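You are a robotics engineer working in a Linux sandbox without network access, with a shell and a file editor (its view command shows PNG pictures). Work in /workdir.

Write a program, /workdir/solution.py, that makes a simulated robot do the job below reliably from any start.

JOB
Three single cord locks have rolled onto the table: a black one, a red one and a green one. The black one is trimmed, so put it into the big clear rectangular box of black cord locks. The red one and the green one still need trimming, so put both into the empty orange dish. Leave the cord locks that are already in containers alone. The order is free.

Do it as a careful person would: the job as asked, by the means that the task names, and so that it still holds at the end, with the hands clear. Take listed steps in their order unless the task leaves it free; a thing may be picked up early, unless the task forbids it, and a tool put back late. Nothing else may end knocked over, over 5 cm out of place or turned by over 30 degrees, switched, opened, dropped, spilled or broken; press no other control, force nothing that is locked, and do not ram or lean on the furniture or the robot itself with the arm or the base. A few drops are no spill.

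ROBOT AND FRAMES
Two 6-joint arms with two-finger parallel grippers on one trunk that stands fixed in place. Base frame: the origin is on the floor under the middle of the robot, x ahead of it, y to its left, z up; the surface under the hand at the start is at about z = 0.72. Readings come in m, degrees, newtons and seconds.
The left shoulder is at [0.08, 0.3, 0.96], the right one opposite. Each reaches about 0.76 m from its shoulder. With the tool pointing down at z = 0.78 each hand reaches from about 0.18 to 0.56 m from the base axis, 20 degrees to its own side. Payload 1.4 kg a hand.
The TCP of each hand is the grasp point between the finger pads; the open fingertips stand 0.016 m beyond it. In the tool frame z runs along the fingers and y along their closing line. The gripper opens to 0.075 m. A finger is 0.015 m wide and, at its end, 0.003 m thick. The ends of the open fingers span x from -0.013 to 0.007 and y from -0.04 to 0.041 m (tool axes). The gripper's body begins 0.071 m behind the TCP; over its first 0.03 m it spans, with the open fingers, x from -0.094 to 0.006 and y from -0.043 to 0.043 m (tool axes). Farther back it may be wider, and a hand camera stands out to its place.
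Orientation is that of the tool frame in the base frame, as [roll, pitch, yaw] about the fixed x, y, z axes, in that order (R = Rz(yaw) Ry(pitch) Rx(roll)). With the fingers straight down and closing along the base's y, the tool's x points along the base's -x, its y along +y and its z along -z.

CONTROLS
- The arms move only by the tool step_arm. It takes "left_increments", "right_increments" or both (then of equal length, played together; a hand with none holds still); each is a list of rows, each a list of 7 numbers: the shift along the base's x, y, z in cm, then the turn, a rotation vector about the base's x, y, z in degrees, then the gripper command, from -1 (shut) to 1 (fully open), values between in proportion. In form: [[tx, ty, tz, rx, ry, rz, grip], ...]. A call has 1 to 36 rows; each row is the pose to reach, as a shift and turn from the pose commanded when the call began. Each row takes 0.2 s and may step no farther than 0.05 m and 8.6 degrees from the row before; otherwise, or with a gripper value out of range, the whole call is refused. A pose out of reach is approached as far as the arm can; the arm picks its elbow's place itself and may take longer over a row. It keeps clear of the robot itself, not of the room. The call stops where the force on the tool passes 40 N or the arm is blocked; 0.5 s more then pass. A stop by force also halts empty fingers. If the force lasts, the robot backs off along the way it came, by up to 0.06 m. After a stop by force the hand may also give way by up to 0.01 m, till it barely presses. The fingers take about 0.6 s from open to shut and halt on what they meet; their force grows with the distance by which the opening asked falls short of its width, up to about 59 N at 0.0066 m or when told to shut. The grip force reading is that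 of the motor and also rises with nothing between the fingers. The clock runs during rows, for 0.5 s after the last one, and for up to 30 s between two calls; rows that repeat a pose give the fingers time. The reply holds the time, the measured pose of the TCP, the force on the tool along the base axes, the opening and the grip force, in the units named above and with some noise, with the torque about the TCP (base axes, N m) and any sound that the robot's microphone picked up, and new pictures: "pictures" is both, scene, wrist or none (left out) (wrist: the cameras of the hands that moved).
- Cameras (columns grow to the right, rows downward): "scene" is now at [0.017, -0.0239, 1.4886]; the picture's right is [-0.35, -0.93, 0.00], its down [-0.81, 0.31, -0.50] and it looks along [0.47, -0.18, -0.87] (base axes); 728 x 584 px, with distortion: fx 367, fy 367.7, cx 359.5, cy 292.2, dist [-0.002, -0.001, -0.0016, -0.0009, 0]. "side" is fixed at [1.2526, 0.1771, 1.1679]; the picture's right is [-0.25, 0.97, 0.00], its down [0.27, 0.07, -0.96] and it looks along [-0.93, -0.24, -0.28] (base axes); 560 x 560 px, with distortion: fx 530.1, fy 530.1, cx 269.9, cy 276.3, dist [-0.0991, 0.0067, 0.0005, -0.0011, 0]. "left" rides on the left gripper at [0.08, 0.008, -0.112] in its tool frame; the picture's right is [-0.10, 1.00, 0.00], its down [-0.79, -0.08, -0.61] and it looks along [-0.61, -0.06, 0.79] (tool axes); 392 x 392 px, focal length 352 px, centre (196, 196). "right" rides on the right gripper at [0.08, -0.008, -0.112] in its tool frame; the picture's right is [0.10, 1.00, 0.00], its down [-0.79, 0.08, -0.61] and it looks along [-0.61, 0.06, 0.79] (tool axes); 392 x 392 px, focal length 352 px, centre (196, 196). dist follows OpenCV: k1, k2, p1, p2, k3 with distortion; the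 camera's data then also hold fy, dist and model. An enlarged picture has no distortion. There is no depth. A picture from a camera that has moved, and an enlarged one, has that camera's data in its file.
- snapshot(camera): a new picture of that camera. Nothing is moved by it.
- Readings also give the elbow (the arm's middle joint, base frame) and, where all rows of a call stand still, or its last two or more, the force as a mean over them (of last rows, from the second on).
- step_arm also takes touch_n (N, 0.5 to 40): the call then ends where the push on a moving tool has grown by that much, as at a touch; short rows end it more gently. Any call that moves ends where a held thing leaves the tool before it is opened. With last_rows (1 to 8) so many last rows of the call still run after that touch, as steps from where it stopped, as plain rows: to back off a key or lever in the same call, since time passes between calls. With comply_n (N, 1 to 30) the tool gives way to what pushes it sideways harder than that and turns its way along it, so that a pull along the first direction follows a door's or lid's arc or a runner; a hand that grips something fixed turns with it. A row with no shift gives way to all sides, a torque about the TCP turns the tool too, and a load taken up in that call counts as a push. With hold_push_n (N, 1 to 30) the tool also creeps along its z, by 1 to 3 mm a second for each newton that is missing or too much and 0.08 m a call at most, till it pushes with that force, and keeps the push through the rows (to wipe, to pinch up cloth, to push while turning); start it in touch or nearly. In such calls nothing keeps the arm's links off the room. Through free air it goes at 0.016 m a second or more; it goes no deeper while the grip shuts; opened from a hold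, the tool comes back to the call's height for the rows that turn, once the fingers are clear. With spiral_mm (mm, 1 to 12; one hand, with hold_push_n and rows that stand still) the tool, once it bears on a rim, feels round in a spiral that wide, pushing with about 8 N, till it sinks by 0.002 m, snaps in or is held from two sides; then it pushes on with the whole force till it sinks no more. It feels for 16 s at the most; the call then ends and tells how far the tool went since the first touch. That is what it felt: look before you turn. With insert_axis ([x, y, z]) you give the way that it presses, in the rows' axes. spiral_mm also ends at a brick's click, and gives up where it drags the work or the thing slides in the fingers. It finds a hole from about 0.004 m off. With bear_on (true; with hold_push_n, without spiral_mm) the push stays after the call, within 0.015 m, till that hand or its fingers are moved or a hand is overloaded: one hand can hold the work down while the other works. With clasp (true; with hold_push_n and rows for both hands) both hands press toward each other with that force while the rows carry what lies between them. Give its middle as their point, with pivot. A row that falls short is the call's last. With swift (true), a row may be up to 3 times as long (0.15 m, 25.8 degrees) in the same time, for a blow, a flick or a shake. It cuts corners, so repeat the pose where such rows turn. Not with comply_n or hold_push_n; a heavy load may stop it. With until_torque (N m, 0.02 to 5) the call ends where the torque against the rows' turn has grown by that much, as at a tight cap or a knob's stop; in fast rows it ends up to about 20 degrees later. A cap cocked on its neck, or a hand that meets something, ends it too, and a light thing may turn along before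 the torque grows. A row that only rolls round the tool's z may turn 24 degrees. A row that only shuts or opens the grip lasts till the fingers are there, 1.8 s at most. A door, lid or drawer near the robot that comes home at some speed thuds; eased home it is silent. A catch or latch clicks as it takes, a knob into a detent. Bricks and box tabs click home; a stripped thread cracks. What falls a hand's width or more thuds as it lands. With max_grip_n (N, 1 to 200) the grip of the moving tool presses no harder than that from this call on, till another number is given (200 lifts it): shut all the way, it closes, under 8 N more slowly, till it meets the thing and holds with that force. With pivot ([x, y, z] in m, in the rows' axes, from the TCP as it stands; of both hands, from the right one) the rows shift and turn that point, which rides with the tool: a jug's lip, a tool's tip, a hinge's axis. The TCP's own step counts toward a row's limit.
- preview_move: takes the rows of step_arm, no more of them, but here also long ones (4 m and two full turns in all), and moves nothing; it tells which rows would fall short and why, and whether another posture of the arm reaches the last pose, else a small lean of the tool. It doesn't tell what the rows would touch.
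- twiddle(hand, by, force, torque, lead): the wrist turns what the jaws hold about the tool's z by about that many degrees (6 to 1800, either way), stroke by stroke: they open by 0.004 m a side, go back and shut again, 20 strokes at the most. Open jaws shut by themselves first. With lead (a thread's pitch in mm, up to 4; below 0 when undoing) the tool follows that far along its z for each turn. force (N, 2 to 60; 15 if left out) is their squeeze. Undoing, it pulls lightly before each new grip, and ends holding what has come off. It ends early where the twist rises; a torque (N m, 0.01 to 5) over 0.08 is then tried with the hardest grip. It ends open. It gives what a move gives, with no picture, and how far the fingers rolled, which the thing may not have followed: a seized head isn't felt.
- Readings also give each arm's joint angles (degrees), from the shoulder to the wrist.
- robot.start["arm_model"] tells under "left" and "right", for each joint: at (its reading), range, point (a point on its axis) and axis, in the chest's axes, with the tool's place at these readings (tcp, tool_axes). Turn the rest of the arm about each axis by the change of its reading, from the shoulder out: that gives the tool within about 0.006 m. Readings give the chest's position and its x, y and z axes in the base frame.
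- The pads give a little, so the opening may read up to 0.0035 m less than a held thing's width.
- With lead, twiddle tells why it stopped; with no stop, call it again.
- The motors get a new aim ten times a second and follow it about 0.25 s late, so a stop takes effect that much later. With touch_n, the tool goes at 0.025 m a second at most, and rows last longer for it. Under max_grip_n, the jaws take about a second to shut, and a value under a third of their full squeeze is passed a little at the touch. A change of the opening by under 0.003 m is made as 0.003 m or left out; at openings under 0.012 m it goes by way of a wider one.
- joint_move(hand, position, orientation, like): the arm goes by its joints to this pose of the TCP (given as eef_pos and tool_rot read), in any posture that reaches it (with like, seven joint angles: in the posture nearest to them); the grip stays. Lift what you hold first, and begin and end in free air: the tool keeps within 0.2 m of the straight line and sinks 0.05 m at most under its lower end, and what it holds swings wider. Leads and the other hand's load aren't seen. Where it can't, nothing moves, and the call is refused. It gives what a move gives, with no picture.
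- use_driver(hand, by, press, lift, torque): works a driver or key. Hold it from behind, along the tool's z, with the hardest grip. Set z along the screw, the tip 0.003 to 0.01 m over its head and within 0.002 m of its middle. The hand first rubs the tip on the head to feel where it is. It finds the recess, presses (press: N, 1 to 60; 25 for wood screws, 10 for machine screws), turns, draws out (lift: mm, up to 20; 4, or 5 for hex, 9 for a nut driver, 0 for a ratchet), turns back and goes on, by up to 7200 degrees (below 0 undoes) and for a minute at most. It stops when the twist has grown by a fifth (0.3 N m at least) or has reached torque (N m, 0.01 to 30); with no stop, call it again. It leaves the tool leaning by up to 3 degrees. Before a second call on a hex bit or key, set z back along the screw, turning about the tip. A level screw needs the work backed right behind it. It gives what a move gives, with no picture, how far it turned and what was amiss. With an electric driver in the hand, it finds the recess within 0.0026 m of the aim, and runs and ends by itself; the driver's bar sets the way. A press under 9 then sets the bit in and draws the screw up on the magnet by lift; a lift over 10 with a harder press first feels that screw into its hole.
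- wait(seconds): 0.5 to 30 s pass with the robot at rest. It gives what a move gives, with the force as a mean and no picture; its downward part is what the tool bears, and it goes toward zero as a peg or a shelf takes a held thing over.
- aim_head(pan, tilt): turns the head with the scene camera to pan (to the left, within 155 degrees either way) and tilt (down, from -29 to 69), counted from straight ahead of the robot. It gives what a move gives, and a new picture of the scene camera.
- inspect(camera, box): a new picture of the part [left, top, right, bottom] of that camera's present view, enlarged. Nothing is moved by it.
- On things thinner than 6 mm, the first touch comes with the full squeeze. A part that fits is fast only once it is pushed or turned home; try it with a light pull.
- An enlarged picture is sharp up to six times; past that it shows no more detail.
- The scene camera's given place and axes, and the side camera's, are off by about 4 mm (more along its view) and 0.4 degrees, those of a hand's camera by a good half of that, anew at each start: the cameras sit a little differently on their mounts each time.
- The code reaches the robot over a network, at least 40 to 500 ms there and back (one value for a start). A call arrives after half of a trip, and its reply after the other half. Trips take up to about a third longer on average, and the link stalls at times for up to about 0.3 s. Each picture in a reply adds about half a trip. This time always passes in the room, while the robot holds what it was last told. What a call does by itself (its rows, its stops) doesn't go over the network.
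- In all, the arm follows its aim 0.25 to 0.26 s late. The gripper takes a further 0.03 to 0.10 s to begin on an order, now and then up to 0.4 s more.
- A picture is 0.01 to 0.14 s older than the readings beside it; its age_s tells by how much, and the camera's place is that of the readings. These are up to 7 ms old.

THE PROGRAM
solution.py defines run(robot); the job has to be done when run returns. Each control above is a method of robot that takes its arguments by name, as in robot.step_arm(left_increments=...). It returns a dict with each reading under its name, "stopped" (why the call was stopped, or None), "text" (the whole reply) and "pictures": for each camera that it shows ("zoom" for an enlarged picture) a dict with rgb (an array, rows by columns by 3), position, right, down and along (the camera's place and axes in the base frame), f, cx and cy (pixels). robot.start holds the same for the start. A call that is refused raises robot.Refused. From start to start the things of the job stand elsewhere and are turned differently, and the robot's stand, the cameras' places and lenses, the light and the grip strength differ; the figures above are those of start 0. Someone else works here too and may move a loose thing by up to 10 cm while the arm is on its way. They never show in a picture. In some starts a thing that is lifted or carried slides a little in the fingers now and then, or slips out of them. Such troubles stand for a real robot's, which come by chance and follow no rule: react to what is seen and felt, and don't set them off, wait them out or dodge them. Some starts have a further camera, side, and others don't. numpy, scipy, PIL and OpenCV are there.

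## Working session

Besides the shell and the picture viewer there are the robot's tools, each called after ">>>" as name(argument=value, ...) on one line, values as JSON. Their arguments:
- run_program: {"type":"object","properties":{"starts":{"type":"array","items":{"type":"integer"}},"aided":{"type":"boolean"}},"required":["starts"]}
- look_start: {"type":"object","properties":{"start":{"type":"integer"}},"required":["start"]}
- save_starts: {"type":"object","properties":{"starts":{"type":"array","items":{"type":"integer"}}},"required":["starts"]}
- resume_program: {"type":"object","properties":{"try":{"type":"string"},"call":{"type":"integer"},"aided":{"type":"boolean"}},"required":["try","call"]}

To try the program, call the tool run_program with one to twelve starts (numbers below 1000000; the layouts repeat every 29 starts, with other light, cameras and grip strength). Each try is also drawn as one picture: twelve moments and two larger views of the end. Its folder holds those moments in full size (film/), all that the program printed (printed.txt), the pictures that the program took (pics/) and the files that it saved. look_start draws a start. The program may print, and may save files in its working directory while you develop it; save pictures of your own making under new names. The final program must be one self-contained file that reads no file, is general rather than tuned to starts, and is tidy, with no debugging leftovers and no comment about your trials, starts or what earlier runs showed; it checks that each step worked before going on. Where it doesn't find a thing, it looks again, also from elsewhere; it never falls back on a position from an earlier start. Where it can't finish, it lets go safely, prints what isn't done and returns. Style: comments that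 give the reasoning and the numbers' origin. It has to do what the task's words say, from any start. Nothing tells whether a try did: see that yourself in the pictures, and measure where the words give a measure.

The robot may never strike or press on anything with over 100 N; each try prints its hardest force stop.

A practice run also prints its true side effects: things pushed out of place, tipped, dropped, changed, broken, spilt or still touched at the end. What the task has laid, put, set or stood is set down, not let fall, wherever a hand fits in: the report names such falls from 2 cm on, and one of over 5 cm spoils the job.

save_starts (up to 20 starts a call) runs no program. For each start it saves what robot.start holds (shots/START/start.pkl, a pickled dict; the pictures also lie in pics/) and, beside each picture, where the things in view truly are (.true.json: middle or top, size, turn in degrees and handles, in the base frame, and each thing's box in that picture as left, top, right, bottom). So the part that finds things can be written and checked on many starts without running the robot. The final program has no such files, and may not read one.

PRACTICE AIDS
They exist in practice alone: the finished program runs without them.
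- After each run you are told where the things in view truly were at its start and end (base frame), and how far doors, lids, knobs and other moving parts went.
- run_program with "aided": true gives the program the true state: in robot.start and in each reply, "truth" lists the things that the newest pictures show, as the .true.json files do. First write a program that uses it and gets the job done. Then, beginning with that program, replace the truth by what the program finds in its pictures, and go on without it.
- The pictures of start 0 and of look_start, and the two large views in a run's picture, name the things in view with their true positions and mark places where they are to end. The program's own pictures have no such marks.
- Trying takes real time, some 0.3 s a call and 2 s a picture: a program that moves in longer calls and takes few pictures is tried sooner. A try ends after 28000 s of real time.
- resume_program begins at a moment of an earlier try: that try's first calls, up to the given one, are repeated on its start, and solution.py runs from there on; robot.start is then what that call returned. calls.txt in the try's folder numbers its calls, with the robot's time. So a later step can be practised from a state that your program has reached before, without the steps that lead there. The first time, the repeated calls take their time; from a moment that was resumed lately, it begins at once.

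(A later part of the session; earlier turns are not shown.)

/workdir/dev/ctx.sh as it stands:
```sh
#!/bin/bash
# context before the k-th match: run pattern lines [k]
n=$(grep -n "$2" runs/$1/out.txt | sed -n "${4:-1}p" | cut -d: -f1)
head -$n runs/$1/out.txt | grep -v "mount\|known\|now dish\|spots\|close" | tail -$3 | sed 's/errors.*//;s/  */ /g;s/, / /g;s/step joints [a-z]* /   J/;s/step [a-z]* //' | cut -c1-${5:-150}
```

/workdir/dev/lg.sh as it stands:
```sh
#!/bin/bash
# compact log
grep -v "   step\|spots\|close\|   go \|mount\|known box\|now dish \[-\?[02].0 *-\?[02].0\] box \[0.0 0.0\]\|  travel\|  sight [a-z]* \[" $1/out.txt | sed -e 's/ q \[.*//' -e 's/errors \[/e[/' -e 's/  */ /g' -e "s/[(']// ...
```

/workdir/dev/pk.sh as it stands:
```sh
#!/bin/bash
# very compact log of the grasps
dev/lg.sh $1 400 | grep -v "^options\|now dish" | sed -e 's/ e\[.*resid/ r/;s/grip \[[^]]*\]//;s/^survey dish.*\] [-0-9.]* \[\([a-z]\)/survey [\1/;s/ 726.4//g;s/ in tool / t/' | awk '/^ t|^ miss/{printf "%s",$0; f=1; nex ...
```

>>> run_program(starts=[7,8,11,13])

```text
start 7: the program ran to its end; ended at 329 s after 216 calls; force stops 0; side effects: none; picture: runs/029_start7/film.png
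truly, at the start (base frame, m): cord lock middle [0.606, 0.087, 0.726], turned -139.0 degrees; storage box middle [0.692, -0.13, 0.788], turned -14.0 degrees; cord lock middle [0.663, 0.221, 0.726], turned 123.0 degrees; plastic dish middle [0.341, 0.033, 0.739], turned 58.0 degrees; cord lock middle [0.51, 0.145, 0.726], turned 122.0 degrees; green cord lock plunger middle [0.506, 0.151, 0.726], slid to -0.0 (shut 0.0, open 0.003); red cord lock plunger middle [0.659, 0.227, 0.726], slid to -0.0 (shut 0.0, open 0.003); power lead middle [0.451, 0.311, 0.547]; power bank plug middle [0.377, 0.356, 0.548], turned 136.0 degrees; record key middle [0.512, 0.317, 0.561], slid to -0.0 (shut 0.0, open 0.001); carrying loop middle [0.44, 0.35, 0.535]; recorder fan middle [0.54, 0.334, 0.553], turned to 0.0 degrees (shut 0.0, open 360.0); kitchen scale middle [0.595, -0.565, 0.729], turned -90.0 degrees; recorder plug middle [0.543, 0.29, 0.55], turned 156.0 degrees; power bank middle [0.424, 0.421, 0.54], turned 136.0 degrees; kitchen scale tare button middle [0.509, -0.62, 0.739], slid to -0.0 (shut 0.0, open 0.002)
truly, at the end (base frame, m): cord lock middle [0.709, -0.129, 0.764], turned 123.0 degrees; storage box middle [0.692, -0.13, 0.788], turned -14.0 degrees; cord lock middle [0.34, 0.011, 0.73], turned 78.0 degrees; plastic dish middle [0.341, 0.033, 0.739], turned 58.0 degrees; cord lock middle [0.342, 0.049, 0.73], turned 85.0 degrees; kitchen scale middle [0.595, -0.565, 0.729], turned -90.0 degrees; sanding block middle [0.55, -0.715, 0.735], turned -178.0 degrees; power bank plug middle [0.377, 0.356, 0.548], turned 136.0 degrees; power bank middle [0.424, 0.421, 0.54], turned 136.0 degrees; carrying loop middle [0.44, 0.35, 0.535]; power lead middle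 [0.451, 0.311, 0.547]; record key middle [0.512, 0.317, 0.561], slid to -0.0 (shut 0.0, open 0.001); rubber stamp middle [0.525, -0.795, 0.759], turned -180.0 degrees; recorder fan middle [0.54, 0.334, 0.553], turned to 0.0 degrees (shut 0.0, open 360.0); green cord lock plunger middle [0.342, 0.056, 0.73], slid to -0.0 (shut 0.0, open 0.003); data recorder middle [0.548, 0.333, 0.54], turned 156.0 degrees
truly, parts that move: green cord lock plunger slides from 0 (shut) to 3 (open) mm: -0 at the start, -0 to -0 on the way, -0 at the end; red cord lock plunger slides from 0 (shut) to 3 (open) mm: -0 at the start, -0 to -0 on the way, -0 at the end; record key slides from 0 (shut) to 1 (open) mm: -0 at the start, -0 to -0 on the way, -0 at the end; recorder fan turns from 0 (shut) to 360 (open) degrees: 0 at the start, 0 to 0 on the way, 0 at the end; kitchen scale tare button slides from 0 (shut) to 2 (open) mm: -0 at the start, -0 to -0 on the way, -0 at the end; black cord lock plunger slides from 0 (shut) to 3 (open) mm: -0 at the start, -0 to -0 on the way, -0 at the end
Setback: the black lock is no longer where it was
Done: the black cord lock is in the box, the red and the green one are in the dish.

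start 8: the program ran to its end; ended at 401 s after 233 calls; force stops 2, the hardest at 40 N; side effects: none; picture: runs/029_start8/film.png
truly, at the start (base frame, m): cord lock middle [0.588, 0.204, 0.726], turned 97.0 degrees; storage box middle [0.604, -0.105, 0.788], turned -174.0 degrees; cord lock middle [0.539, 0.106, 0.726], turned -135.0 degrees; plastic dish middle [0.303, -0.044, 0.739], turned -169.0 degrees; cord lock middle [0.487, 0.183, 0.726], turned -142.0 degrees; green cord lock plunger middle [0.481, 0.178, 0.726], slid to -0.0 (shut 0.0, open 0.003); black cord lock plunger middle [0.587, 0.211, 0.726], slid to -0.0 (shut 0.0, open 0.003); red cord lock plunger middle [0.534, 0.101, 0.726], slid to -0.0 (shut 0.0, open 0.003); power bank plug middle [0.377, 0.356, 0.548], turned 136.0 degrees; power lead middle [0.451, 0.311, 0.547]; record key middle [0.512, 0.317, 0.561], slid to -0.0 (shut 0.0, open 0.001); carrying loop middle [0.44, 0.35, 0.535]; recorder fan middle [0.54, 0.334, 0.553], turned to 0.0 degrees (shut 0.0, open 360.0); kitchen scale middle [0.595, -0.565, 0.729], turned -90.0 degrees; recorder plug middle [0.543, 0.29, 0.55], turned 156.0 degrees; power bank middle [0.424, 0.421, 0.54], turned 136.0 degrees
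truly, at the end (base frame, m): cord lock middle [0.608, -0.112, 0.755], turned 33.0 degrees; storage box middle [0.604, -0.105, 0.788], turned -174.0 degrees; cord lock middle [0.326, -0.044, 0.73], turned 176.0 degrees; plastic dish middle [0.303, -0.044, 0.739], turned -169.0 degrees; cord lock middle [0.286, -0.027, 0.73], turned 148.0 degrees; kitchen scale tare button middle [0.509, -0.62, 0.739], slid to -0.0 (shut 0.0, open 0.002); kitchen scale middle [0.595, -0.565, 0.729], turned -90.0 degrees; sanding block middle [0.55, -0.715, 0.735], turned -178.0 degrees; power bank plug middle [0.377, 0.356, 0.548], turned 136.0 degrees; power bank middle [0.424, 0.421, 0.54], turned 136.0 degrees; carrying loop middle [0.44, 0.35, 0.535]; power lead middle [0.451, 0.311, 0.547]; record key middle [0.512, 0.317, 0.561], slid to -0.0 (shut 0.0, open 0.001); rubber stamp middle [0.525, -0.795, 0.759], turned -180.0 degrees; recorder fan middle [0.54, 0.334, 0.553], turned to 0.0 degrees (shut 0.0, open 360.0); data recorder middle [0.548, 0.333, 0.54], turned 156.0 degrees
truly, parts that move: green cord lock plunger slides from 0 (shut) to 3 (open) mm: -0 at the start, -0 to -0 on the way, -0 at the end; black cord lock plunger slides from 0 (shut) to 3 (open) mm: -0 at the start, -0 to -0 on the way, -0 at the end; red cord lock plunger slides from 0 (shut) to 3 (open) mm: -0 at the start, -0 to -0 on the way, -0 at the end; record key slides from 0 (shut) to 1 (open) mm: -0 at the start, -0 to -0 on the way, -0 at the end; recorder fan turns from 0 (shut) to 360 (open) degrees: 0 at the start, 0 to 0 on the way, 0 at the end; kitchen scale tare button slides from 0 (shut) to 2 (open) mm: -0 at the start, -0 to -0 on the way, -0 at the end
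eft hand): the force on the tool passed its limit at 40 N (the readings are from after the stop); the commanded pose is now the measured one
Setback: the left arm stopped: stopped in row 4 (left hand): the held thing left the tool; the commanded pose is now the measured one
Setback: the fingers missed the red lock
Done: the black cord lock is in the box, the red and the green one are in the dish.

start 11: the program ran to its end; ended at 261 s after 195 calls; force stops 0; side effects: none; picture: runs/029_start11/film.png
truly, at the start (base frame, m): cord lock middle [0.52, 0.243, 0.726], turned -29.0 degrees; storage box middle [0.672, -0.117, 0.788], turned -98.0 degrees; cord lock middle [0.568, 0.156, 0.726], turned -73.0 degrees; plastic dish middle [0.359, 0.12, 0.739], turned 156.0 degrees; cord lock middle [0.643, 0.196, 0.726], turned 122.0 degrees; black cord lock plunger middle [0.526, 0.24, 0.726], slid to -0.0 (shut 0.0, open 0.003); red cord lock plunger middle [0.57, 0.149, 0.726], slid to -0.0 (shut 0.0, open 0.003); green cord lock plunger middle [0.639, 0.202, 0.726], slid to -0.0 (shut 0.0, open 0.003); kitchen scale tare button middle [0.559, -0.57, 0.739], slid to -0.0 (shut 0.0, open 0.002); power bank plug middle [0.427, 0.406, 0.548], turned 136.0 degrees; power bank key middle [0.419, 0.444, 0.561], slid to -0.0 (shut 0.0, open 0.001); power lead middle [0.501, 0.361, 0.547]; kitchen scale middle [0.645, -0.515, 0.729], turned -90.0 degrees; record key middle [0.562, 0.367, 0.561], slid to -0.0 (shut 0.0, open 0.001); carrying loop middle [0.49, 0.4, 0.535]; recorder plug middle [0.593, 0.34, 0.55], turned 156.0 degrees
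truly, at the end (base frame, m): cord lock middle [0.67, -0.1, 0.76], turned -107.0 degrees; storage box middle [0.672, -0.117, 0.788], turned -97.0 degrees; cord lock middle [0.365, 0.093, 0.73], turned -76.0 degrees; plastic dish middle [0.359, 0.12, 0.739], turned 156.0 degrees; cord lock middle [0.339, 0.138, 0.73], turned 121.0 degrees; kitchen scale tare button middle [0.559, -0.57, 0.739], slid to -0.0 (shut 0.0, open 0.002); kitchen scale middle [0.645, -0.515, 0.729], turned -90.0 degrees; power bank key middle [0.419, 0.444, 0.561], slid to -0.0 (shut 0.0, open 0.001); green cord lock plunger middle [0.336, 0.144, 0.73], slid to -0.0 (shut 0.0, open 0.003); sanding block middle [0.6, -0.665, 0.735], turned -178.0 degrees; power bank plug middle [0.427, 0.406, 0.548], turned 136.0 degrees; power bank middle [0.474, 0.471, 0.54], turned 136.0 degrees; rubber stamp middle [0.575, -0.745, 0.759], turned -180.0 degrees; power lead middle [0.501, 0.361, 0.547]; carrying loop middle [0.49, 0.4, 0.535]; red cord lock plunger middle [0.367, 0.085, 0.73], slid to -0.0 (shut 0.0, open 0.003)
truly, parts that move: black cord lock plunger slides from 0 (shut) to 3 (open) mm: -0 at the start, -0 to -0 on the way, -0 at the end; red cord lock plunger slides from 0 (shut) to 3 (open) mm: -0 at the start, -0 to -0 on the way, -0 at the end; green cord lock plunger slides from 0 (shut) to 3 (open) mm: -0 at the start, -0 to -0 on the way, -0 at the end; kitchen scale tare button slides from 0 (shut) to 2 (open) mm: -0 at the start, -0 to -0 on the way, -0 at the end; power bank key slides from 0 (shut) to 1 (open) mm: -0 at the start, -0 to -0 on the way, -0 at the end; record key slides from 0 (shut) to 1 (open) mm: -0 at the start, -0 to -0 on the way, -0 at the end; recorder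 fan turns from 0 (shut) to 360 (open) degrees: 0 at the start, 0 to 0 on the way, 0 at the end
Done: the black cord lock is in the box, the red and the green one are in the dish.

start 13: the program ran to its end; ended at 371 s after 210 calls; force stops 0; side effects: none; picture: runs/029_start13/film.png
truly, at the start (base frame, m): cord lock middle [0.703, 0.184, 0.726], turned 64.0 degrees; storage box middle [0.704, -0.067, 0.788], turned 108.0 degrees; cord lock middle [0.629, 0.266, 0.726], turned 51.0 degrees; plastic dish middle [0.394, 0.056, 0.739], turned 180.0 degrees; cord lock middle [0.508, 0.24, 0.726], turned -76.0 degrees; green cord lock plunger middle [0.51, 0.233, 0.726], slid to -0.0 (shut 0.0, open 0.003); red cord lock plunger middle [0.634, 0.272, 0.726], slid to -0.0 (shut 0.0, open 0.003); kitchen scale tare button middle [0.509, -0.57, 0.739], slid to -0.0 (shut 0.0, open 0.002); kitchen scale middle [0.595, -0.515, 0.729], turned -90.0 degrees; power lead middle [0.451, 0.361, 0.547]; record key middle [0.512, 0.367, 0.561], slid to -0.0 (shut 0.0, open 0.001); power bank plug middle [0.377, 0.406, 0.548], turned 136.0 degrees; black cord lock plunger middle [0.706, 0.191, 0.726], slid to -0.0 (shut 0.0, open 0.003); carrying loop middle [0.44, 0.4, 0.535]; recorder plug middle [0.543, 0.34, 0.55], turned 156.0 degrees; recorder fan middle [0.54, 0.384, 0.553], turned to 0.0 degrees (shut 0.0, open 360.0)
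truly, at the end (base frame, m): cord lock middle [0.696, -0.05, 0.763], turned 55.0 degrees; storage box middle [0.704, -0.067, 0.788], turned 108.0 degrees; cord lock middle [0.413, 0.041, 0.73], turned -28.0 degrees; plastic dish middle [0.394, 0.056, 0.739], turned 180.0 degrees; cord lock middle [0.395, 0.079, 0.73], turned -105.0 degrees; kitchen scale tare button middle [0.509, -0.57, 0.739], slid to -0.0 (shut 0.0, open 0.002); kitchen scale middle [0.595, -0.515, 0.729], turned -90.0 degrees; sanding block middle [0.55, -0.665, 0.735], turned -178.0 degrees; power bank plug middle [0.377, 0.406, 0.548], turned 136.0 degrees; rubber stamp middle [0.525, -0.745, 0.759], turned -180.0 degrees; power bank middle [0.424, 0.471, 0.54], turned 136.0 degrees; power lead middle [0.451, 0.361, 0.547]; carrying loop middle [0.44, 0.4, 0.535]; record key middle [0.512, 0.367, 0.561], slid to -0.0 (shut 0.0, open 0.001); recorder fan middle [0.54, 0.384, 0.553], turned to 0.0 degrees (shut 0.0, open 360.0); recorder plug middle [0.543, 0.34, 0.55], turned 156.0 degrees
truly, parts that move: green cord lock plunger slides from 0 (shut) to 3 (open) mm: -0 at the start, -0 to -0 on the way, -0 at the end; red cord lock plunger slides from 0 (shut) to 3 (open) mm: -0 at the start, -0 to -0 on the way, -0 at the end; kitchen scale tare button slides from 0 (shut) to 2 (open) mm: -0 at the start, -0 to -0 on the way, -0 at the end; record key slides from 0 (shut) to 1 (open) mm: -0 at the start, -0 to -0 on the way, -0 at the end; black cord lock plunger slides from 0 (shut) to 3 (open) mm: -0 at the start, -0 to 2.6 on the way, -0 at the end; recorder fan turns from 0 (shut) to 360 (open) degrees: 0 at the start, 0 to 0 on the way, 0 at the end
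Setback: the fingers missed the red lock
Done: the black cord lock is in the box, the red and the green one are in the dish.
```

```bash
cd /workdir && dev/pk.sh runs/029_start8 220; echo; dev/pk.sh runs/029_start13 200
```

```text
survey [black, [586.6, 208.0,], 100.0, green, [485.6, 187.3,], 216.0, red, [537.4, 109.9,], 224.0] {red, black, green}
 grasp left cost 0.2 spot [485.6 187.3] az 22 lean 0 incl 0 beyond -58.5 clear 71.7
 grasp left cost 0.0 spot [485.6 187.3] az 22 lean 0 incl 0 beyond -64.0 clear 71.7
 miss [-0.2 1.4 2.5] False
 dish cost 1.7 spot [284.4 -24.4 730.4] az -45 lean 0 incl 0 beyond -101.9 clear 16.8
 down by [-0.3 0.8 6.8]
survey [green, [284.2, -23.0, 730.4], 148.0, black, [586.6, 208.0,], 100.0, red, [537.4, 109.9,], 224.0] {red, black}
 grasp left cost 0.5 spot [586.6 208.0] az -60 lean 15 incl 0 beyond -27.8 clear 67.8
 grasp left cost 0.2 spot [586.6 208.0] az -60 lean 15 incl 0 beyond -26.3 clear 67.8
 miss [2.2 1.0 2.2] False
 box cost 0.8 spot [ 616.9 -111.0 760.4] az -150 lean -5 incl 35 beyond -9.0 clear 27.2
 down by [ 0.1 -1.6 -0.0]
survey [green, [284.2, -23.0, 730.4], 148.0, red, [537.4, 109.9,], 224.0] {red}
 grasp left cost 1.1 spot [537.4 109.9] az 60 lean -15 incl 0 beyond -7.6 clear 27.8
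Setback: the left arm stopped: stopped in row 2 left hand): the force on the tool passed its limit at 40 N the readings are from after the stop); the commanded pose is now the measured one
survey [green, [284.2, -23.0, 730.4], 148.0, red, [537.4, 109.9,], 224.0] {red}
 grasp left cost 1.0 spot [537.4 109.9] az 38 lean 0 incl 0 beyond -9.3 clear 24.5
 grasp left cost 1.0 spot [537.4 109.9] az 38 lean 0 incl 0 beyond -6.1 clear 24.5
Setback: the left arm stopped: stopped in row 3 left hand): the force on the tool passed its limit at 40 N the readings are from after the stop); the commanded pose is now the measured one
survey [green, [284.2, -23.0, 730.4], 148.0, red, [537.4, 109.9,], 224.0] {red}
 grasp left cost 2.1 spot [537.4 109.9] az 82 lean -20 incl 0 beyond -47.4 clear 30.6
 grasp left cost 1.5 spot [537.4 109.9] az 82 lean -20 incl 0 beyond -49.1 clear 30.6
 miss [-0.4 0.8 -0.2] False
Setback: the left arm stopped: stopped in row 4 left hand): the held thing left the tool; the commanded pose is now the measured one
survey [green, [284.3, -23.0, 730.4], 148.0, red, [540.8, 92.4,], 232.0] {red}
 grasp left cost 2.7 spot [540.8 92.4] az -98 lean 44 incl 0 beyond -45.9 clear 24.5
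 grasp left cost 2.1 spot [540.8 92.4] az -98 lean 44 incl 0 beyond -47.3 clear 24.5
 miss [ 0.8 -2.5 1.9] False
Setback: the fingers missed the red lock
survey [green, [284.2, -23.0, 730.4], 148.0, red, [541.2, 82.1,], 232.0] {red}
 grasp left cost 4.5 spot [541.2 82.1] az 82 lean -25 incl 0 beyond -40.2 clear 21.2
 grasp left cost 3.9 spot [541.2 82.1] az 82 lean -25 incl 0 beyond -42.4 clear 21.2
 miss [0.8 0.2 1.4] False
 dish cost 2.2 spot [322.0 -40.0 730.4] az 8 lean 5 incl -7 beyond -129.8 clear 18.4
 down by [ 0.3 -1.4 6.2]
survey [green, [283.9, -23.2, 730.4], 148.0, red, [324.4, -39.8, 730.4], 176.0] set
Done: the black cord lock is in the box, the red and the green one are in the dish.

survey [black, [689.4, 181.8,], 64.0, green, [497.0, 238.2,], 284.0, red, [616.2, 263.5,], 48.0] {green, red, black}
 grasp left cost 0.3 spot [497.0 238.2] az -60 lean 0 incl 0 beyond -64.8 clear 54.6
 grasp left cost 0.0 spot [497.0 238.2] az -60 lean 0 incl 0 beyond -53.9 clear 54.6
 miss [-0.8 -0.7 1.1] False
 dish cost 1.3 spot [382.0 76.0 730.4] az -90 lean 0 incl 0 beyond -108.6 clear 17.8
 down by [-0.6 0.2 2.4]
survey [green, [384.8, 77.1, 730.4], 260.0, black, [689.4, 181.8,], 64.0, red, [616.2, 263.5,], 48.0] {red, black}
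 grasp left cost 0.7 spot [616.2 263.5] az 30 lean 25 incl 0 beyond -25.1 clear 62.6
 grasp left cost 0.4 spot [616.2 263.5] az 30 lean 25 incl 0 beyond -24.0 clear 62.6
 miss [-1.1 0.4 -0.2] False
Setback: the fingers missed the red lock
survey [green, [384.8, 77.1, 730.4], 260.0, black, [689.4, 181.8,], 64.0, red, [654.9, 284.4,], 20.0] {red, black}
 grasp left cost 0.6 spot [654.9 284.4] az 0 lean 35 incl 0 beyond -41.3 clear 48.7
 grasp left cost 0.6 spot [654.9 284.4] az 0 lean 35 incl 0 beyond -39.7 clear 48.7
 miss [-0.1 -0.9 -0.5] False
 dish cost 0.7 spot [397.6 38.4 730.4] az -45 lean 35 incl 0 beyond -207.8 clear 21.3
 down by [ 1.1 -1.3 0.6]
survey [green, [384.8, 77.1, 730.4], 260.0, red, [403.4, 39.3, 730.4], 332.0, black, [689.4, 181.8,], 64.0] {black}
 grasp left cost 3.8 spot [689.4 181.8] az -15 lean 44 incl 0 beyond -30.0 clear 24.5
 grasp left cost 3.8 spot [689.4 181.8] az -15 lean 44 incl 0 beyond -29.1 clear 24.5
 miss [ 0.1 -0.8 1.2] False
 relay cost 6.5 spot [475.0 -75.0] az -52 lean 42 incl 7 beyond -107.7 clear 19.5
 down by [-0.0 -1.9 4.8]
survey [green, [384.9, 77.1, 730.4], 260.0, red, [403.4, 39.4, 730.4], 332.0, black, [477.1, -74.8,], 28.0] {black}
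 grasp right cost 1.3 spot [477.1 -74.8] az 38 lean 44 incl 0 beyond -200.9 clear 25.1
 grasp right cost 1.2 spot [477.1 -74.8] az 38 lean 44 incl 0 beyond -204.2 clear 25.1
 miss [ 0.0 -0.1 -0.8] False
 box cost 0.9 spot [694.7 -46.4 760.4] az 90 lean 20 incl -35 beyond -8.5 clear 29.2
 down by [-0.0 1.4 0.2]
survey [green, [384.8, 77.1, 730.4], 260.0, red, [403.4, 39.3, 730.4], 332.0] set
Done: the black cord lock is in the box, the red and the green one are in the dish.
```

```bash
cd /workdir && dev/ctx.sh 029_start8 "Setback" 14 1 230; echo ------; dev/ctx.sh 029_start8 "Setback" 16 2 230; echo -----; dev/ctx.sh 029_start8 "Setback" 14 3 200; ls runs/029_start8/film runs/029_start8/pics | head -40
```

```text
    J33 [67.89 37.19 -52.14 -20.68 6.42 -106.37] [0.5 -1.2 0.0 -0.1 0.0 0.0] [68.1 36.61 -52.2 -20.44 6.33 -106.14] [0.25 -0.6 0.1 -0.05 0.05 -0.05]
survey dish [300.0 -40.0] box [ 600.0 -100.0] 8.0 [('green' [284.2 -23.0 730.4] 148.0 ('red' [537.4 109.9 726.4] 224.0] {'red'}
options red [(2.5 'left' 'to_dish' (5.3 'right' 'to_dish']
 6 [354.4 458.5 919.1] gap 0.0304 0.0 F [-0.1 0.0 0.2] el 92.5 
 grasp left cost 1.1 spot [537.4 109.9 726.4] az 60 lean -15 incl 0 beyond -7.6 clear 27.8 q [-12.0 11.0 -22.0 -83.0 -14.0 -72.0]
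 travel left height 916.341052276581 clear 91.78500497667216
 18 [527.4 123.8 927.8] gap 0.0304 0.0 F [-9.5 2.1 -2.0] el 40.0 
    J18 [-40.0 -33.88 52.51 -17.08 -14.16 -71.08] [-0.5 0.0 0.0 0.0 -0.1 0.0] [-40.32 -33.65 52.61 -16.89 -13.6 -70.97] [-0.25 -0.6 0.1 -0.05 -0.05 -0.05]
 go left by [ 18.9 -2.4 -112.7]
 12 [566.2 119.8 812.4] gap 0.0304 0.0 F [-13.0 1.3 -0.7] el 24.8 
    J12 [0.32 -22.47 17.55 -2.06 -0.55 -0.11] [0.5 0.0 -0.0 0.1 0.0 0.0] [0.59 -21.26 14.88 5.08 -0.85 -0.24] [0.25 -0.6 0.1 0.05 -0.05 -0.05]
 go left by [-18.5 1.8 2.9]
 4 [562.3 117.9 786.7] gap 0.0304 0.0 F [6.2 -1.0 -3.8] el 25.7 stopped in row 2 (left hand: the force on the tool passed its limit at 40 N (the readings are from after the stop; the commanded pose is now the measured one
Setback: the left arm stopped: stopped in row 2 (left hand): the force on the tool passed its limit at 40 N (the readings are from after the stop); the commanded pose is now the measured one
------
    J19 [-47.32 -32.43 53.24 -17.55 -0.06 -56.13] [-0.5 -0.62 0.08 0.0 -0.1 -0.1] [-47.46 -32.93 54.22 -18.05 -0.07 -55.34] [-0.25 -0.6 0.1 -0.05 -0.05 -0.05]
 go left by [ 27.9 -8.1 -108.9]
 12 [546.1 99.6 821.6] gap 0.0304 0.1 F [-11.5 3.4 1.0] el 25.3 
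    J12 [0.14 -19.05 11.86 4.01 0.02 -0.79] [0.5 0.0 0.0 0.0 0.02 0.0] [0.3 -19.26 14.13 4.37 0.14 -0.71] [0.25 -0.6 0.1 -0.05 -0.03 -0.05]
 go left by [-10.0 1.4 -7.2]
 4 [533.7 99.8 812.6] gap 0.0304 0.1 F [-7.9 3.2 -0.4] el 27.0 
    J4 [-0.15 0.21 -2.26 -0.36 -0.12 -0.08] [-0.5 1.2 -0.2 0.0 -0.02 0.0] [-0.32 -0.26 -1.64 -1.2 -0.17 -0.53] [-0.25 0.6 -0.1 -0.05 -0.05 -0.05]
 sight red [ 7.9 -6.0 5.8]
 in tool [ -5.6 -11.0 73.5] grip [ 0.2 0.0 10.5] 
 grasp left cost 1.0 spot [537.4 109.9 726.4] az 38 lean 0 incl 0 beyond -6.1 clear 24.5 q [-18.0 12.0 -20.0 -82.0 0.0 -56.0]
 go left by [ 9.7 -5.1 -35.4]
 6 [535.5 97.3 772.2] gap 0.0304 0.1 F [-8.2 2.6 1.0] el 25.5 
    J6 [-0.08 -4.62 1.36 4.18 -0.2 -1.08] [0.0 -1.2 0.2 0.1 0.0 0.0] [-0.13 -4.75 0.24 3.49 -0.2 -0.81] [-0.25 -0.6 0.1 0.05 -0.05 -0.05]
 go left by [ 9.0 -2.7 5.1]
 3 [531.3 100.0 760.0] gap 0.0304 0.2 F [11.2 -3.5 -2.2] el 25.2 stopped in row 3 (left hand: the force on the tool passed its limit at 40 N (the readings are from after the stop; the commanded pose is now the measured one
Setback: the left arm stopped: stopped in row 3 (left hand): the force on the tool passed its limit at 40 N (the readings are from after the stop); the commanded pose is now the measured one
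-----
 1 [541.1 106.0 756.7] gap 0.0304 0.1 F [-5.3 1.6 0.9] el 66.7 
    J1 [0.0 0.03 0.0 0.66 0.18 0.0] [0.0 0.51 0.0 0.0 0.0 0.0] [0.05 -0.09 0.19 0.44 0.04 0.01] [-0.25 -0.09 -0.1 0.05 0.05 -0.05]
 1 [541.7 105.7 755.9] gap 0.0304 0.1 F [-4.3 -0.1 2.2] el 66.4 
    J1 [-0.0 -0.18 -0.0 0.18 0.0 0.0] [-0.0 -0.51 -0.0 0.0 0.0 0.0] [-0.02 -0.25 0.31 -0.05 0.0 -0.02] [-0.25 -0.6 -0.1 0.05 0.05 -0.05]
 sight red [ 0.2 0.9 -0.8]
 in tool [-2.3 1.3 13.5] grip [-1.0 0.0 11.7] 
 miss [-1.3 0.8 -2.1] False
 1 [541.2 106.5 753.6] gap 0.0304 0.0 F [-10.7 1.5 2.1] el 66.4 
    J1 [-0.0 -0.26 0.0 0.27 -0.0 0.0] [-0.0 0.0 0.0 0.0 -0.0 0.0] [0.03 0.03 -0.86 0.81 -0.07 -0.04] [-0.25 -0.6 -0.1 0.05 0.05 -0.05]
 sight red [-0.0 0.1 -0.4]
 in tool [-1.8 0.5 11.7] grip [-1.1 0.0 11.8] 
 miss [-0.4 0.8 -0.2] False
 6 [544.6 104.6 755.4] gap 0.0 0.0 F [-0.6 -0.1 2.2] el 66.1 stopped in row 4 (left hand: the held thing left the tool; the commanded pose is now the measured one
Setback: the left arm stopped: stopped in row 4 (left hand): the held thing left the tool; the commanded pose is now the measured one
runs/029_start8/film:
00_0s.png
01_21s.png
02_40s.png
03_66s.png
04_91s.png
05_111s.png
06_145s.png
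07_173s.png
08_223s.png
09_280s.png
10_329s.png
11_401s.png

runs/029_start8/pics:
000_left.json
000_left.png
000_right.json
000_right.png
000_scene.json
000_scene.png
000_side.json
000_side.png
004_scene.json
004_scene.png
005_zoom.json
005_zoom.png
006_zoom.json
006_zoom.png
007_zoom.json
007_zoom.png
008_zoom.json
008_zoom.png
010_zoom.json
010_zoom.png
011_zoom.json
011_zoom.png
017_zoom.json
017_zoom.png
018_zoom.json
```

View /workdir/runs/029_start8/film.png

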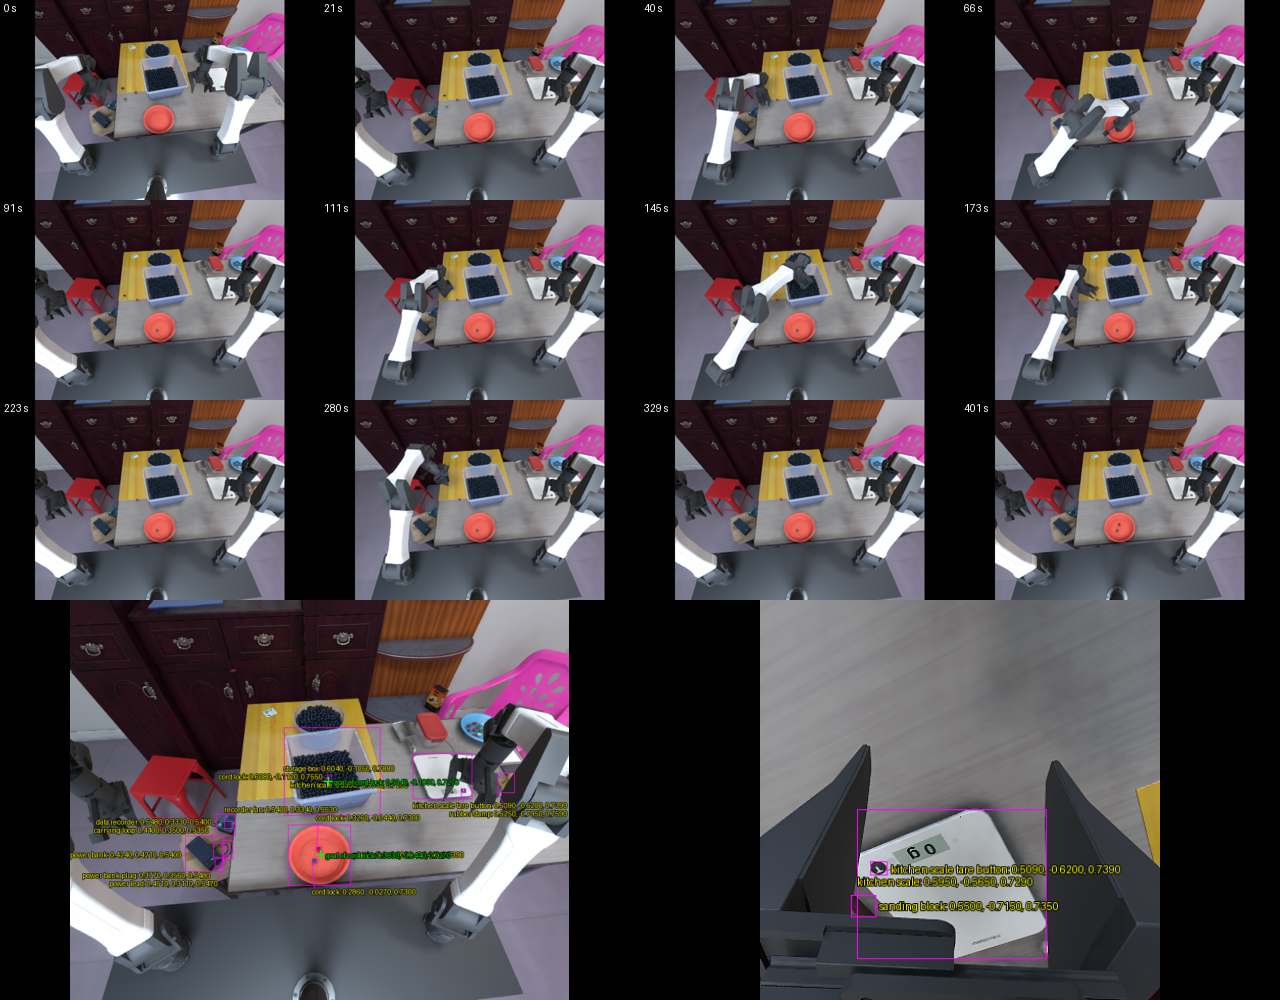

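```bash
cd /workdir && python3 -c "
import pickle
s=pickle.load(open('shots/8/start.pkl','rb'))
for j in s['arm_model']['left']['joints'] if 'joints' in s['arm_model']['left'] else s['arm_model']['left']: print(j)
print(s['left_joint angles'])
"; grep -n "" runs/029_start8/calls.txt | sed -n 108,130p | cut -c1-260; ls runs/029_start8
```

```text
at
range
point
axis
slides
tcp
tool_axes
[-0.2, 26.7, 0.0, 93.2, 59.6, 89.8, -0.3]
108:108 191.8 s step_arm
109:109 196.5 s step_arm
110:110 199.7 s step_arm
111:111 201.2 s step_arm
112:112 201.6 s inspect
113:113 202.4 s inspect
114:114 204.6 s step_arm
115:115 206.5 s step_arm
116:116 210.8 s step_arm
117:117 212.2 s step_arm
118:118 216.7 s step_arm
119:119 217.0 s inspect
120:120 220.7 s inspect
121:121 221.4 s inspect
122:122 222.6 s inspect
123:123 225.9 s step_arm
124:124 230.6 s step_arm
125:125 233.8 s step_arm
126:126 234.0 s inspect
127:127 235.0 s inspect
128:128 237.3 s step_arm
129:129 237.6 s inspect
130:130 238.2 s inspect
calls.txt
film
film.png
out.txt
pics
printed.txt
solution.py
```

```bash
cd /workdir && grep -h "step left\|step right" runs/02[5-9]*/out.txt | python3 -c "
import sys,re,numpy as np
rows=[]
for l in sys.stdin:
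    m=re.search(r'F \[([^\]]*)\] el ([-0-9.]+)',l)
    if m: rows.append([float(x) for x in m.group(1).split(',')]+[float(m.group(2))])
r=np.array(rows)
for a,b in [(0,15),(15,20),(20,25),(25,30),(30,35),(35,40),(40,50),(50,60),(60,90),(90,180)]:
    k=(r[:,3]>=a)&(r[:,3]<b)
    if k.any():
        f=np.linalg.norm(r[k,:3],axis=1); print(a,b,k.sum(),np.percentile(f,[50,90,100]).round(1))
"; grep -l "passed its limit" runs/*/out.txt
```

```text
20 25 1 [13.1 13.1 13.1]
25 30 5 [ 8.7 12.  12. ]
30 35 35 [ 6.3 12.6 14.9]
35 40 83 [ 8.5 14.4 16.8]
40 50 248 [ 6.1 13.2 16.5]
50 60 402 [ 4.7  9.8 14.2]
60 90 438 [ 3.4  7.6 13.7]
90 180 400 [2.8 5.5 9.3]
runs/009_start5/out.txt
runs/021_start18/out.txt
runs/029_start8/out.txt
```

```bash
cd /workdir && python3 -c "
import pickle
s=pickle.load(open('shots/8/start.pkl','rb'))
m=s['arm_model']['left']
for k in m: print(k,m[k])
"; grep -B6 "passed its limit" runs/021_start18/out.txt runs/009_start5/out.txt | cut -c1-250 | head -30; grep -h "step left\|step right" runs/0*/out.txt | grep -o "el [0-9.]*" | sort -k2 -n | head -30 | tr '\n' ' '
```

```text
at [-0.24, 26.73, 0.0, 93.2, 59.58, 89.77, -0.28]
range [[-148.0, 173.0], [-88.0, 118.0], [0.0, 0.0], [2.0, 175.0], [-88.0, 88.0], [2.0, 178.0], [-118.0, 118.0]]
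point [[0.06, 0.3, -0.0409], [0.08, 0.3001, 0.0], [0.08, 0.3001, 0.0], [0.1988, 0.3006, 0.2358], [0.441, 0.3016, 0.1655], [0.4811, 0.3018, 0.0919], [0.4419, 0.3015, 0.0562]]
axis [[0.0, 0.0, -1.0], [-0.0042, 1.0, 0.0], [0.0, 0.0, 0.0], [-0.0042, 1.0, 0.0], [-0.0042, 1.0, 0.0], [1.0, 0.0042, 0.0085], [-0.0085, 0.004, 1.0]]
slides [False, False, False, False, False, False, False]
tcp [0.3991, 0.301, -0.0751]
tool_axes [[-1.0, 0.0007, -0.0085], [0.0007, 1.0, -0.004], [0.0085, -0.004, -1.0]]
runs/021_start18/out.txt-   mount left [-3.6  1.5 -2.6]
runs/021_start18/out.txt-  sight black [ 2.2 -3.6  0.2]
runs/021_start18/out.txt-  in tool [-0.1  0.5 14.9] grip [ 2.3  0.0 12.8] errors [-0.2 -2.0  3.4 -5.0 -1.5 -0.5] [-3.2 12.6 -2.9] resid [ 4.0 -2.0  0.4]
runs/021_start18/out.txt-  miss [ 2.3 -2.3  0.1] False
runs/021_start18/out.txt-   step left 1 [690.3 289.3 756.2] gap 0.0304 0.1 F [-13.7, -0.5, 3.0] el 28.0 
runs/021_start18/out.txt-   step joints left 1 [-0.21, -1.24, 3.48, -2.11, 0.09, -0.22] [0.0, 0.0, 0.2, -0.1, 0.09, 0.0] [-0.08, -0.97, 3.7, -1.84, -0.1, 0.0] [-0.25, -0.6, 0.1, -0.05, 0.05, -0.05]
runs/021_start18/out.txt:   step left 1 [680.3 288.9 740.2] gap 0.0304 0.0 F [9.4, 2.3, -2.2] el 28.1 stopped in row 1 (left hand: the force on the tool passed its limit at 40 N (the readings are from after the stop; the commanded pose is now the mea
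runs/021_start18/out.txt:Setback: the left arm stopped: stopped in row 1 (left hand): the force on the tool passed its limit at 40 N (the readings are from after the stop); the commanded pose is now the measured one
--
runs/009_start5/out.txt- grasp left cost 0.1 spot [512.2  92.8 726.4] az -30 lean 10 incl 0 beyond -23.1 clear 31.8 q [-25.0  19.0 -36.0 -63.0  -1.0   5.0]
runs/009_start5/out.txt-   step left 4 [524.6  84.8 764.8] gap 0.0302 0.1 F [4.8, -1.1, -0.2] 
runs/009_start5/out.txt-   step left 1 [521.1  85.7 755.0] gap 0.0302 0.2 F [-11.4, 6.1, 2.1] 
runs/009_start5/out.txt-   mount left [ 2.0 -0.4 -7.1]
runs/009_start5/out.txt-  sight green [[-5.6, -0.5,  3.5]]
runs/009_start5/out.txt-  in tool [ 4.8 -3.8 28.2] errors [-0.1 -0.4 -0.9 -1.7 -1.1  0.3] [6.2 7.4 7.4] resid [-1.2 -0.3  1.0]
runs/009_start5/out.txt:   step left 2 [518.3  84.4 739.2] gap 0.0302 0.1 F [-0.1, -0.2, 0.4] stopped in row 2 (left hand: the force on the tool passed its limit at 40 N (the readings are from after the stop; the commanded pose is now the measured on
runs/009_start5/out.txt:Setback: the left arm stopped: stopped in row 2 (left hand): the force on the tool passed its limit at 40 N (the readings are from after the stop); the commanded pose is now the measured one
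el 19.1 el 20.3 el 21.0 el 21.5 el 24.1 el 24.6 el 24.6 el 24.8 el 24.8 el 24.8 el 25.2 el 25.3 el 25.4 el 25.5 el 25.7 el 26.4 el 26.5 el 26.6 el 27.0 el 27.3 el 28.0 el 28.1 el 29.0 el 29.1 el 29.4 el 29.6 el 30.1 el 30.3 el 30.4 el 30.4 
```

```bash
cd /workdir && dev/ctx.sh 029_start13 "Setback" 24 1 200; echo -----; dev/ctx.sh 029_start8 "Setback" 16 4 200; grep -n "in tool" runs/029_start13/out.txt | cut -c1-200 | head -12
```

```text
 6 [621.3 262.2 767.0] gap 0.0305 0.0 F [-9.2 0.5 2.1] el 51.1 
    J6 [1.57 -10.86 12.25 -1.55 -0.73 2.72] [0.0 0.0 0.2 -0.1 -0.1 0.1] [1.49 -10.18 10.45 -0.38 -0.34 2.27] [0.25 -0.6 0.1 -0.05 -0.05 0.05]
 sight red [-1.8 -0.2 2.6]
 in tool [11.1 -0.1 32.3] grip [ 1.0 0.0 11.7] 
 1 [620.7 262.5 760.1] gap 0.0305 0.0 F [-7.6 0.6 -0.1] el 50.4 
    J1 [-0.0 -0.57 -0.0 0.43 -0.03 -0.0] [-0.0 0.0 -0.0 0.1 0.0 -0.0] [0.05 -0.85 0.37 0.0 0.01 0.01] [0.25 -0.6 0.1 0.05 -0.05 0.05]
 sight red [ 0.1 -0.3 -0.4]
 in tool [ 7.5 -1.2 27.6] grip [ 1.2 0.0 11.9] 
 miss [ 1.2 -0.4 -17.0] False
 1 [621.3 262.7 755.3] gap 0.0305 0.2 F [-7.9 0.8 1.6] el 50.1 
    J1 [0.0 -0.59 0.0 0.62 -0.04 0.0] [0.0 0.0 0.0 0.0 0.0 0.0] [0.09 -0.96 0.82 0.0 0.01 0.02] [0.25 -0.6 0.1 0.05 -0.05 0.05]
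 1 [622.9 261.4 751.7] gap 0.0305 0.1 F [-8.4 0.6 1.9] el 49.8 
    J1 [0.0 -0.56 0.0 0.56 -0.27 0.0] [0.0 0.0 0.0 0.0 0.0 0.0] [-0.01 -0.6 0.33 0.52 -0.37 0.15] [0.25 -0.6 0.1 0.05 -0.05 0.05]
 1 [622.1 261.9 746.3] gap 0.0305 0.0 F [-13.0 2.4 0.8] el 49.9 
    J1 [-0.0 -0.38 0.0 0.05 -0.01 -0.0] [-0.0 0.0 0.0 0.0 0.0 -0.0] [0.03 -0.4 -0.44 0.76 -0.04 0.36] [0.25 -0.6 0.1 0.05 -0.05 0.05]
 1 [621.7 261.5 744.5] gap 0.0305 0.1 F [-7.3 0.9 0.6] el 49.9 
    J1 [0.0 -0.37 0.0 0.34 0.0 0.0] [0.0 0.0 0.0 0.0 0.0 0.0] [0.01 -0.39 0.43 -0.3 -0.17 -0.06] [0.25 -0.6 0.1 0.05 -0.05 0.05]
 1 [622.8 261.3 743.6] gap 0.0305 0.1 F [-8.9 0.9 0.9] el 49.1 
    J1 [0.0 -0.18 0.0 0.27 0.15 0.0] [0.0 0.0 0.0 0.0 0.1 0.0] [-0.03 -0.38 0.53 -0.07 0.06 -0.0] [0.25 -0.6 0.1 0.05 0.05 0.05]
 sight red [-0.3 -0.3 0.0]
 in tool [ 1.8 0.9 11.6] grip [ 1.1 0.0 11.8] 
 miss [-1.1 0.4 -0.2] False
 6 [624.7 261.5 743.7] gap 0.0 0.1 F [-0.3 0.2 2.7] el 49.1 
Setback: the fingers missed the red lock
-----
    J1 [-0.0 0.55 -0.0 -0.13 -0.08 -0.0] [-0.0 0.0 -0.0 0.0 -0.1 0.0] [-0.12 0.76 0.33 -0.34 0.08 0.0] [-0.25 0.6 -0.1 -0.05 -0.05 -0.05]
 1 [544.3 97.9 759.7] gap 0.03 0.0 F [-6.0 0.5 1.4] el 63.8 
    J1 [0.0 -0.58 -0.0 0.39 0.09 0.0] [0.0 -1.2 0.0 0.1 0.1 0.0] [0.03 -0.09 -0.55 0.72 0.11 -0.03] [-0.25 -0.6 -0.1 0.05 0.05 -0.05]
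 1 [544.0 98.3 756.3] gap 0.03 0.0 F [-7.4 0.6 1.6] el 63.8 
    J1 [-0.0 -0.61 -0.0 0.46 -0.04 0.0] [-0.0 0.0 0.0 0.0 -0.05 0.0] [0.07 -0.4 -0.06 0.34 -0.11 -0.01] [-0.25 -0.6 -0.1 0.05 0.0 -0.05]
 1 [543.6 98.0 750.5] gap 0.03 0.1 F [-3.5 1.0 1.2] el 63.8 
    J1 [0.0 -0.61 0.0 0.59 -0.0 0.0] [0.0 0.0 0.0 0.0 -0.0 0.0] [-0.07 -0.77 0.17 0.41 0.09 -0.05] [-0.25 -0.6 -0.1 0.05 0.0 -0.05]
 1 [544.2 98.0 749.6] gap 0.03 0.1 F [-6.6 0.4 2.5] el 63.8 
    J1 [-0.0 -0.24 0.0 0.34 0.12 0.0] [-0.0 0.0 0.0 0.0 0.05 0.0] [0.01 -0.05 -0.14 0.4 0.02 -0.01] [-0.25 -0.6 -0.1 0.05 0.05 -0.05]
 1 [542.8 98.0 746.7] gap 0.03 0.1 F [-6.6 1.0 2.0] el 63.8 
    J1 [-0.0 -0.12 -0.0 0.08 0.07 0.0] [-0.0 0.0 -0.0 0.0 0.0 0.0] [-0.06 -0.22 -0.21 0.2 0.08 -0.08] [-0.25 -0.6 -0.1 0.05 0.05 -0.05]
 sight red [-0.0 -0.6 0.3]
 in tool [-1.6 1.1 12.3] grip [ 1.4 0.0 12.1] 
 miss [ 0.8 -2.5 1.9] False
 6 [545.7 98.5 746.9] gap 0.0006 0.1 F [-2.7 1.1 2.1] el 63.6 
Setback: the fingers missed the red lock
28:  in tool [-7.9 10.2 85.7] grip [-0.3  0.0 10.4] errors [-0.1 -0.0 -0.2 -0.6 -0.2 -0.3] [-11.1   0.5   2.6] resid [ 0.4  0.0 -0.5]
37:  in tool [ 0.6  1.6 27.8] grip [ 0.2  0.0 10.5] errors [-0.1 -0.2 -0.0 -1.4 -0.7 -0.2] [-6.0  1.0  0.5] resid [-0.2  1.5  3.5]
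42:  in tool [-1.2  0.3 24.4] grip [-0.0  0.0 10.7] errors [-0.1 -0.3  0.1 -1.3 -1.0 -0.2] [-6.1  1.6  0.0] resid [0.1 0.8 2.2]
58:  in tool [-0.4 -1.1  9.8] grip [-0.1  0.0 10.8] errors [-0.1 -0.3  0.2 -1.3 -1.6 -0.2] [-5.7  3.8 -0.3] resid [-0.1  0.5  1.9]
130:  in tool [ 5.8 -1.6 83.3] grip [ 1.1  0.0 11.8] errors [-0.0 -0.2  0.3 -1.3 -1.7 -0.8] [-6.7  4.3 -1.8] resid [-0.6 -0.3 -0.3]
139:  in tool [11.1 -0.1 32.3] grip [ 1.0  0.0 11.7] errors [-0.0 -0.4  0.3 -1.3 -1.4 -1.0] [-5.1  3.2 -0.2] resid [-1.8 -0.7  1.4]
144:  in tool [ 7.5 -1.2 27.6] grip [ 1.2  0.0 11.9] errors [ 0.0 -0.5  0.3 -1.3 -1.4 -1.1] [-4.9  3.2  0.1] resid [-1.5 -0.9  0.8]
158:  in tool [ 1.8  0.9 11.6] grip [ 1.1  0.0 11.8] errors [ 0.1 -0.5  0.3 -1.2 -1.5 -1.3] [-4.6  3.2 -0.2] resid [-1.4 -1.1  0.4]
189:  in tool [ 7.6  1.9 85.2] grip [ 1.2  0.0 11.9] errors [-0.1 -0.2  0.3 -1.3 -1.6 -0.2] [-7.2  3.6 -1.8] resid [ 0.1 -0.1 -0.2]
198:  in tool [16.9 -0.0 29.8] grip [ 1.2  0.0 11.9] errors [-0.3 -0.3  0.3 -1.4 -1.0 -0.7] [-6.0  2.8 -1.4] resid [-1.2  1.2  0.4]
205:  in tool [10.3 -0.5 25.4] grip [ 1.3  0.0 12.0] errors [-0.3 -0.3  0.2 -1.4 -1.0 -0.7] [-5.6  2.8 -1.3] resid [-0.9  0.3 -0.2]
215:  in tool [ 1.6 -0.9 12.2] grip [ 1.3  0.0 12.0] errors [-0.3 -0.3  0.2 -1.4 -1.0 -0.8] [-5.7  2.9 -1.3] resid [-0.4  0.2 -0.4]
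```

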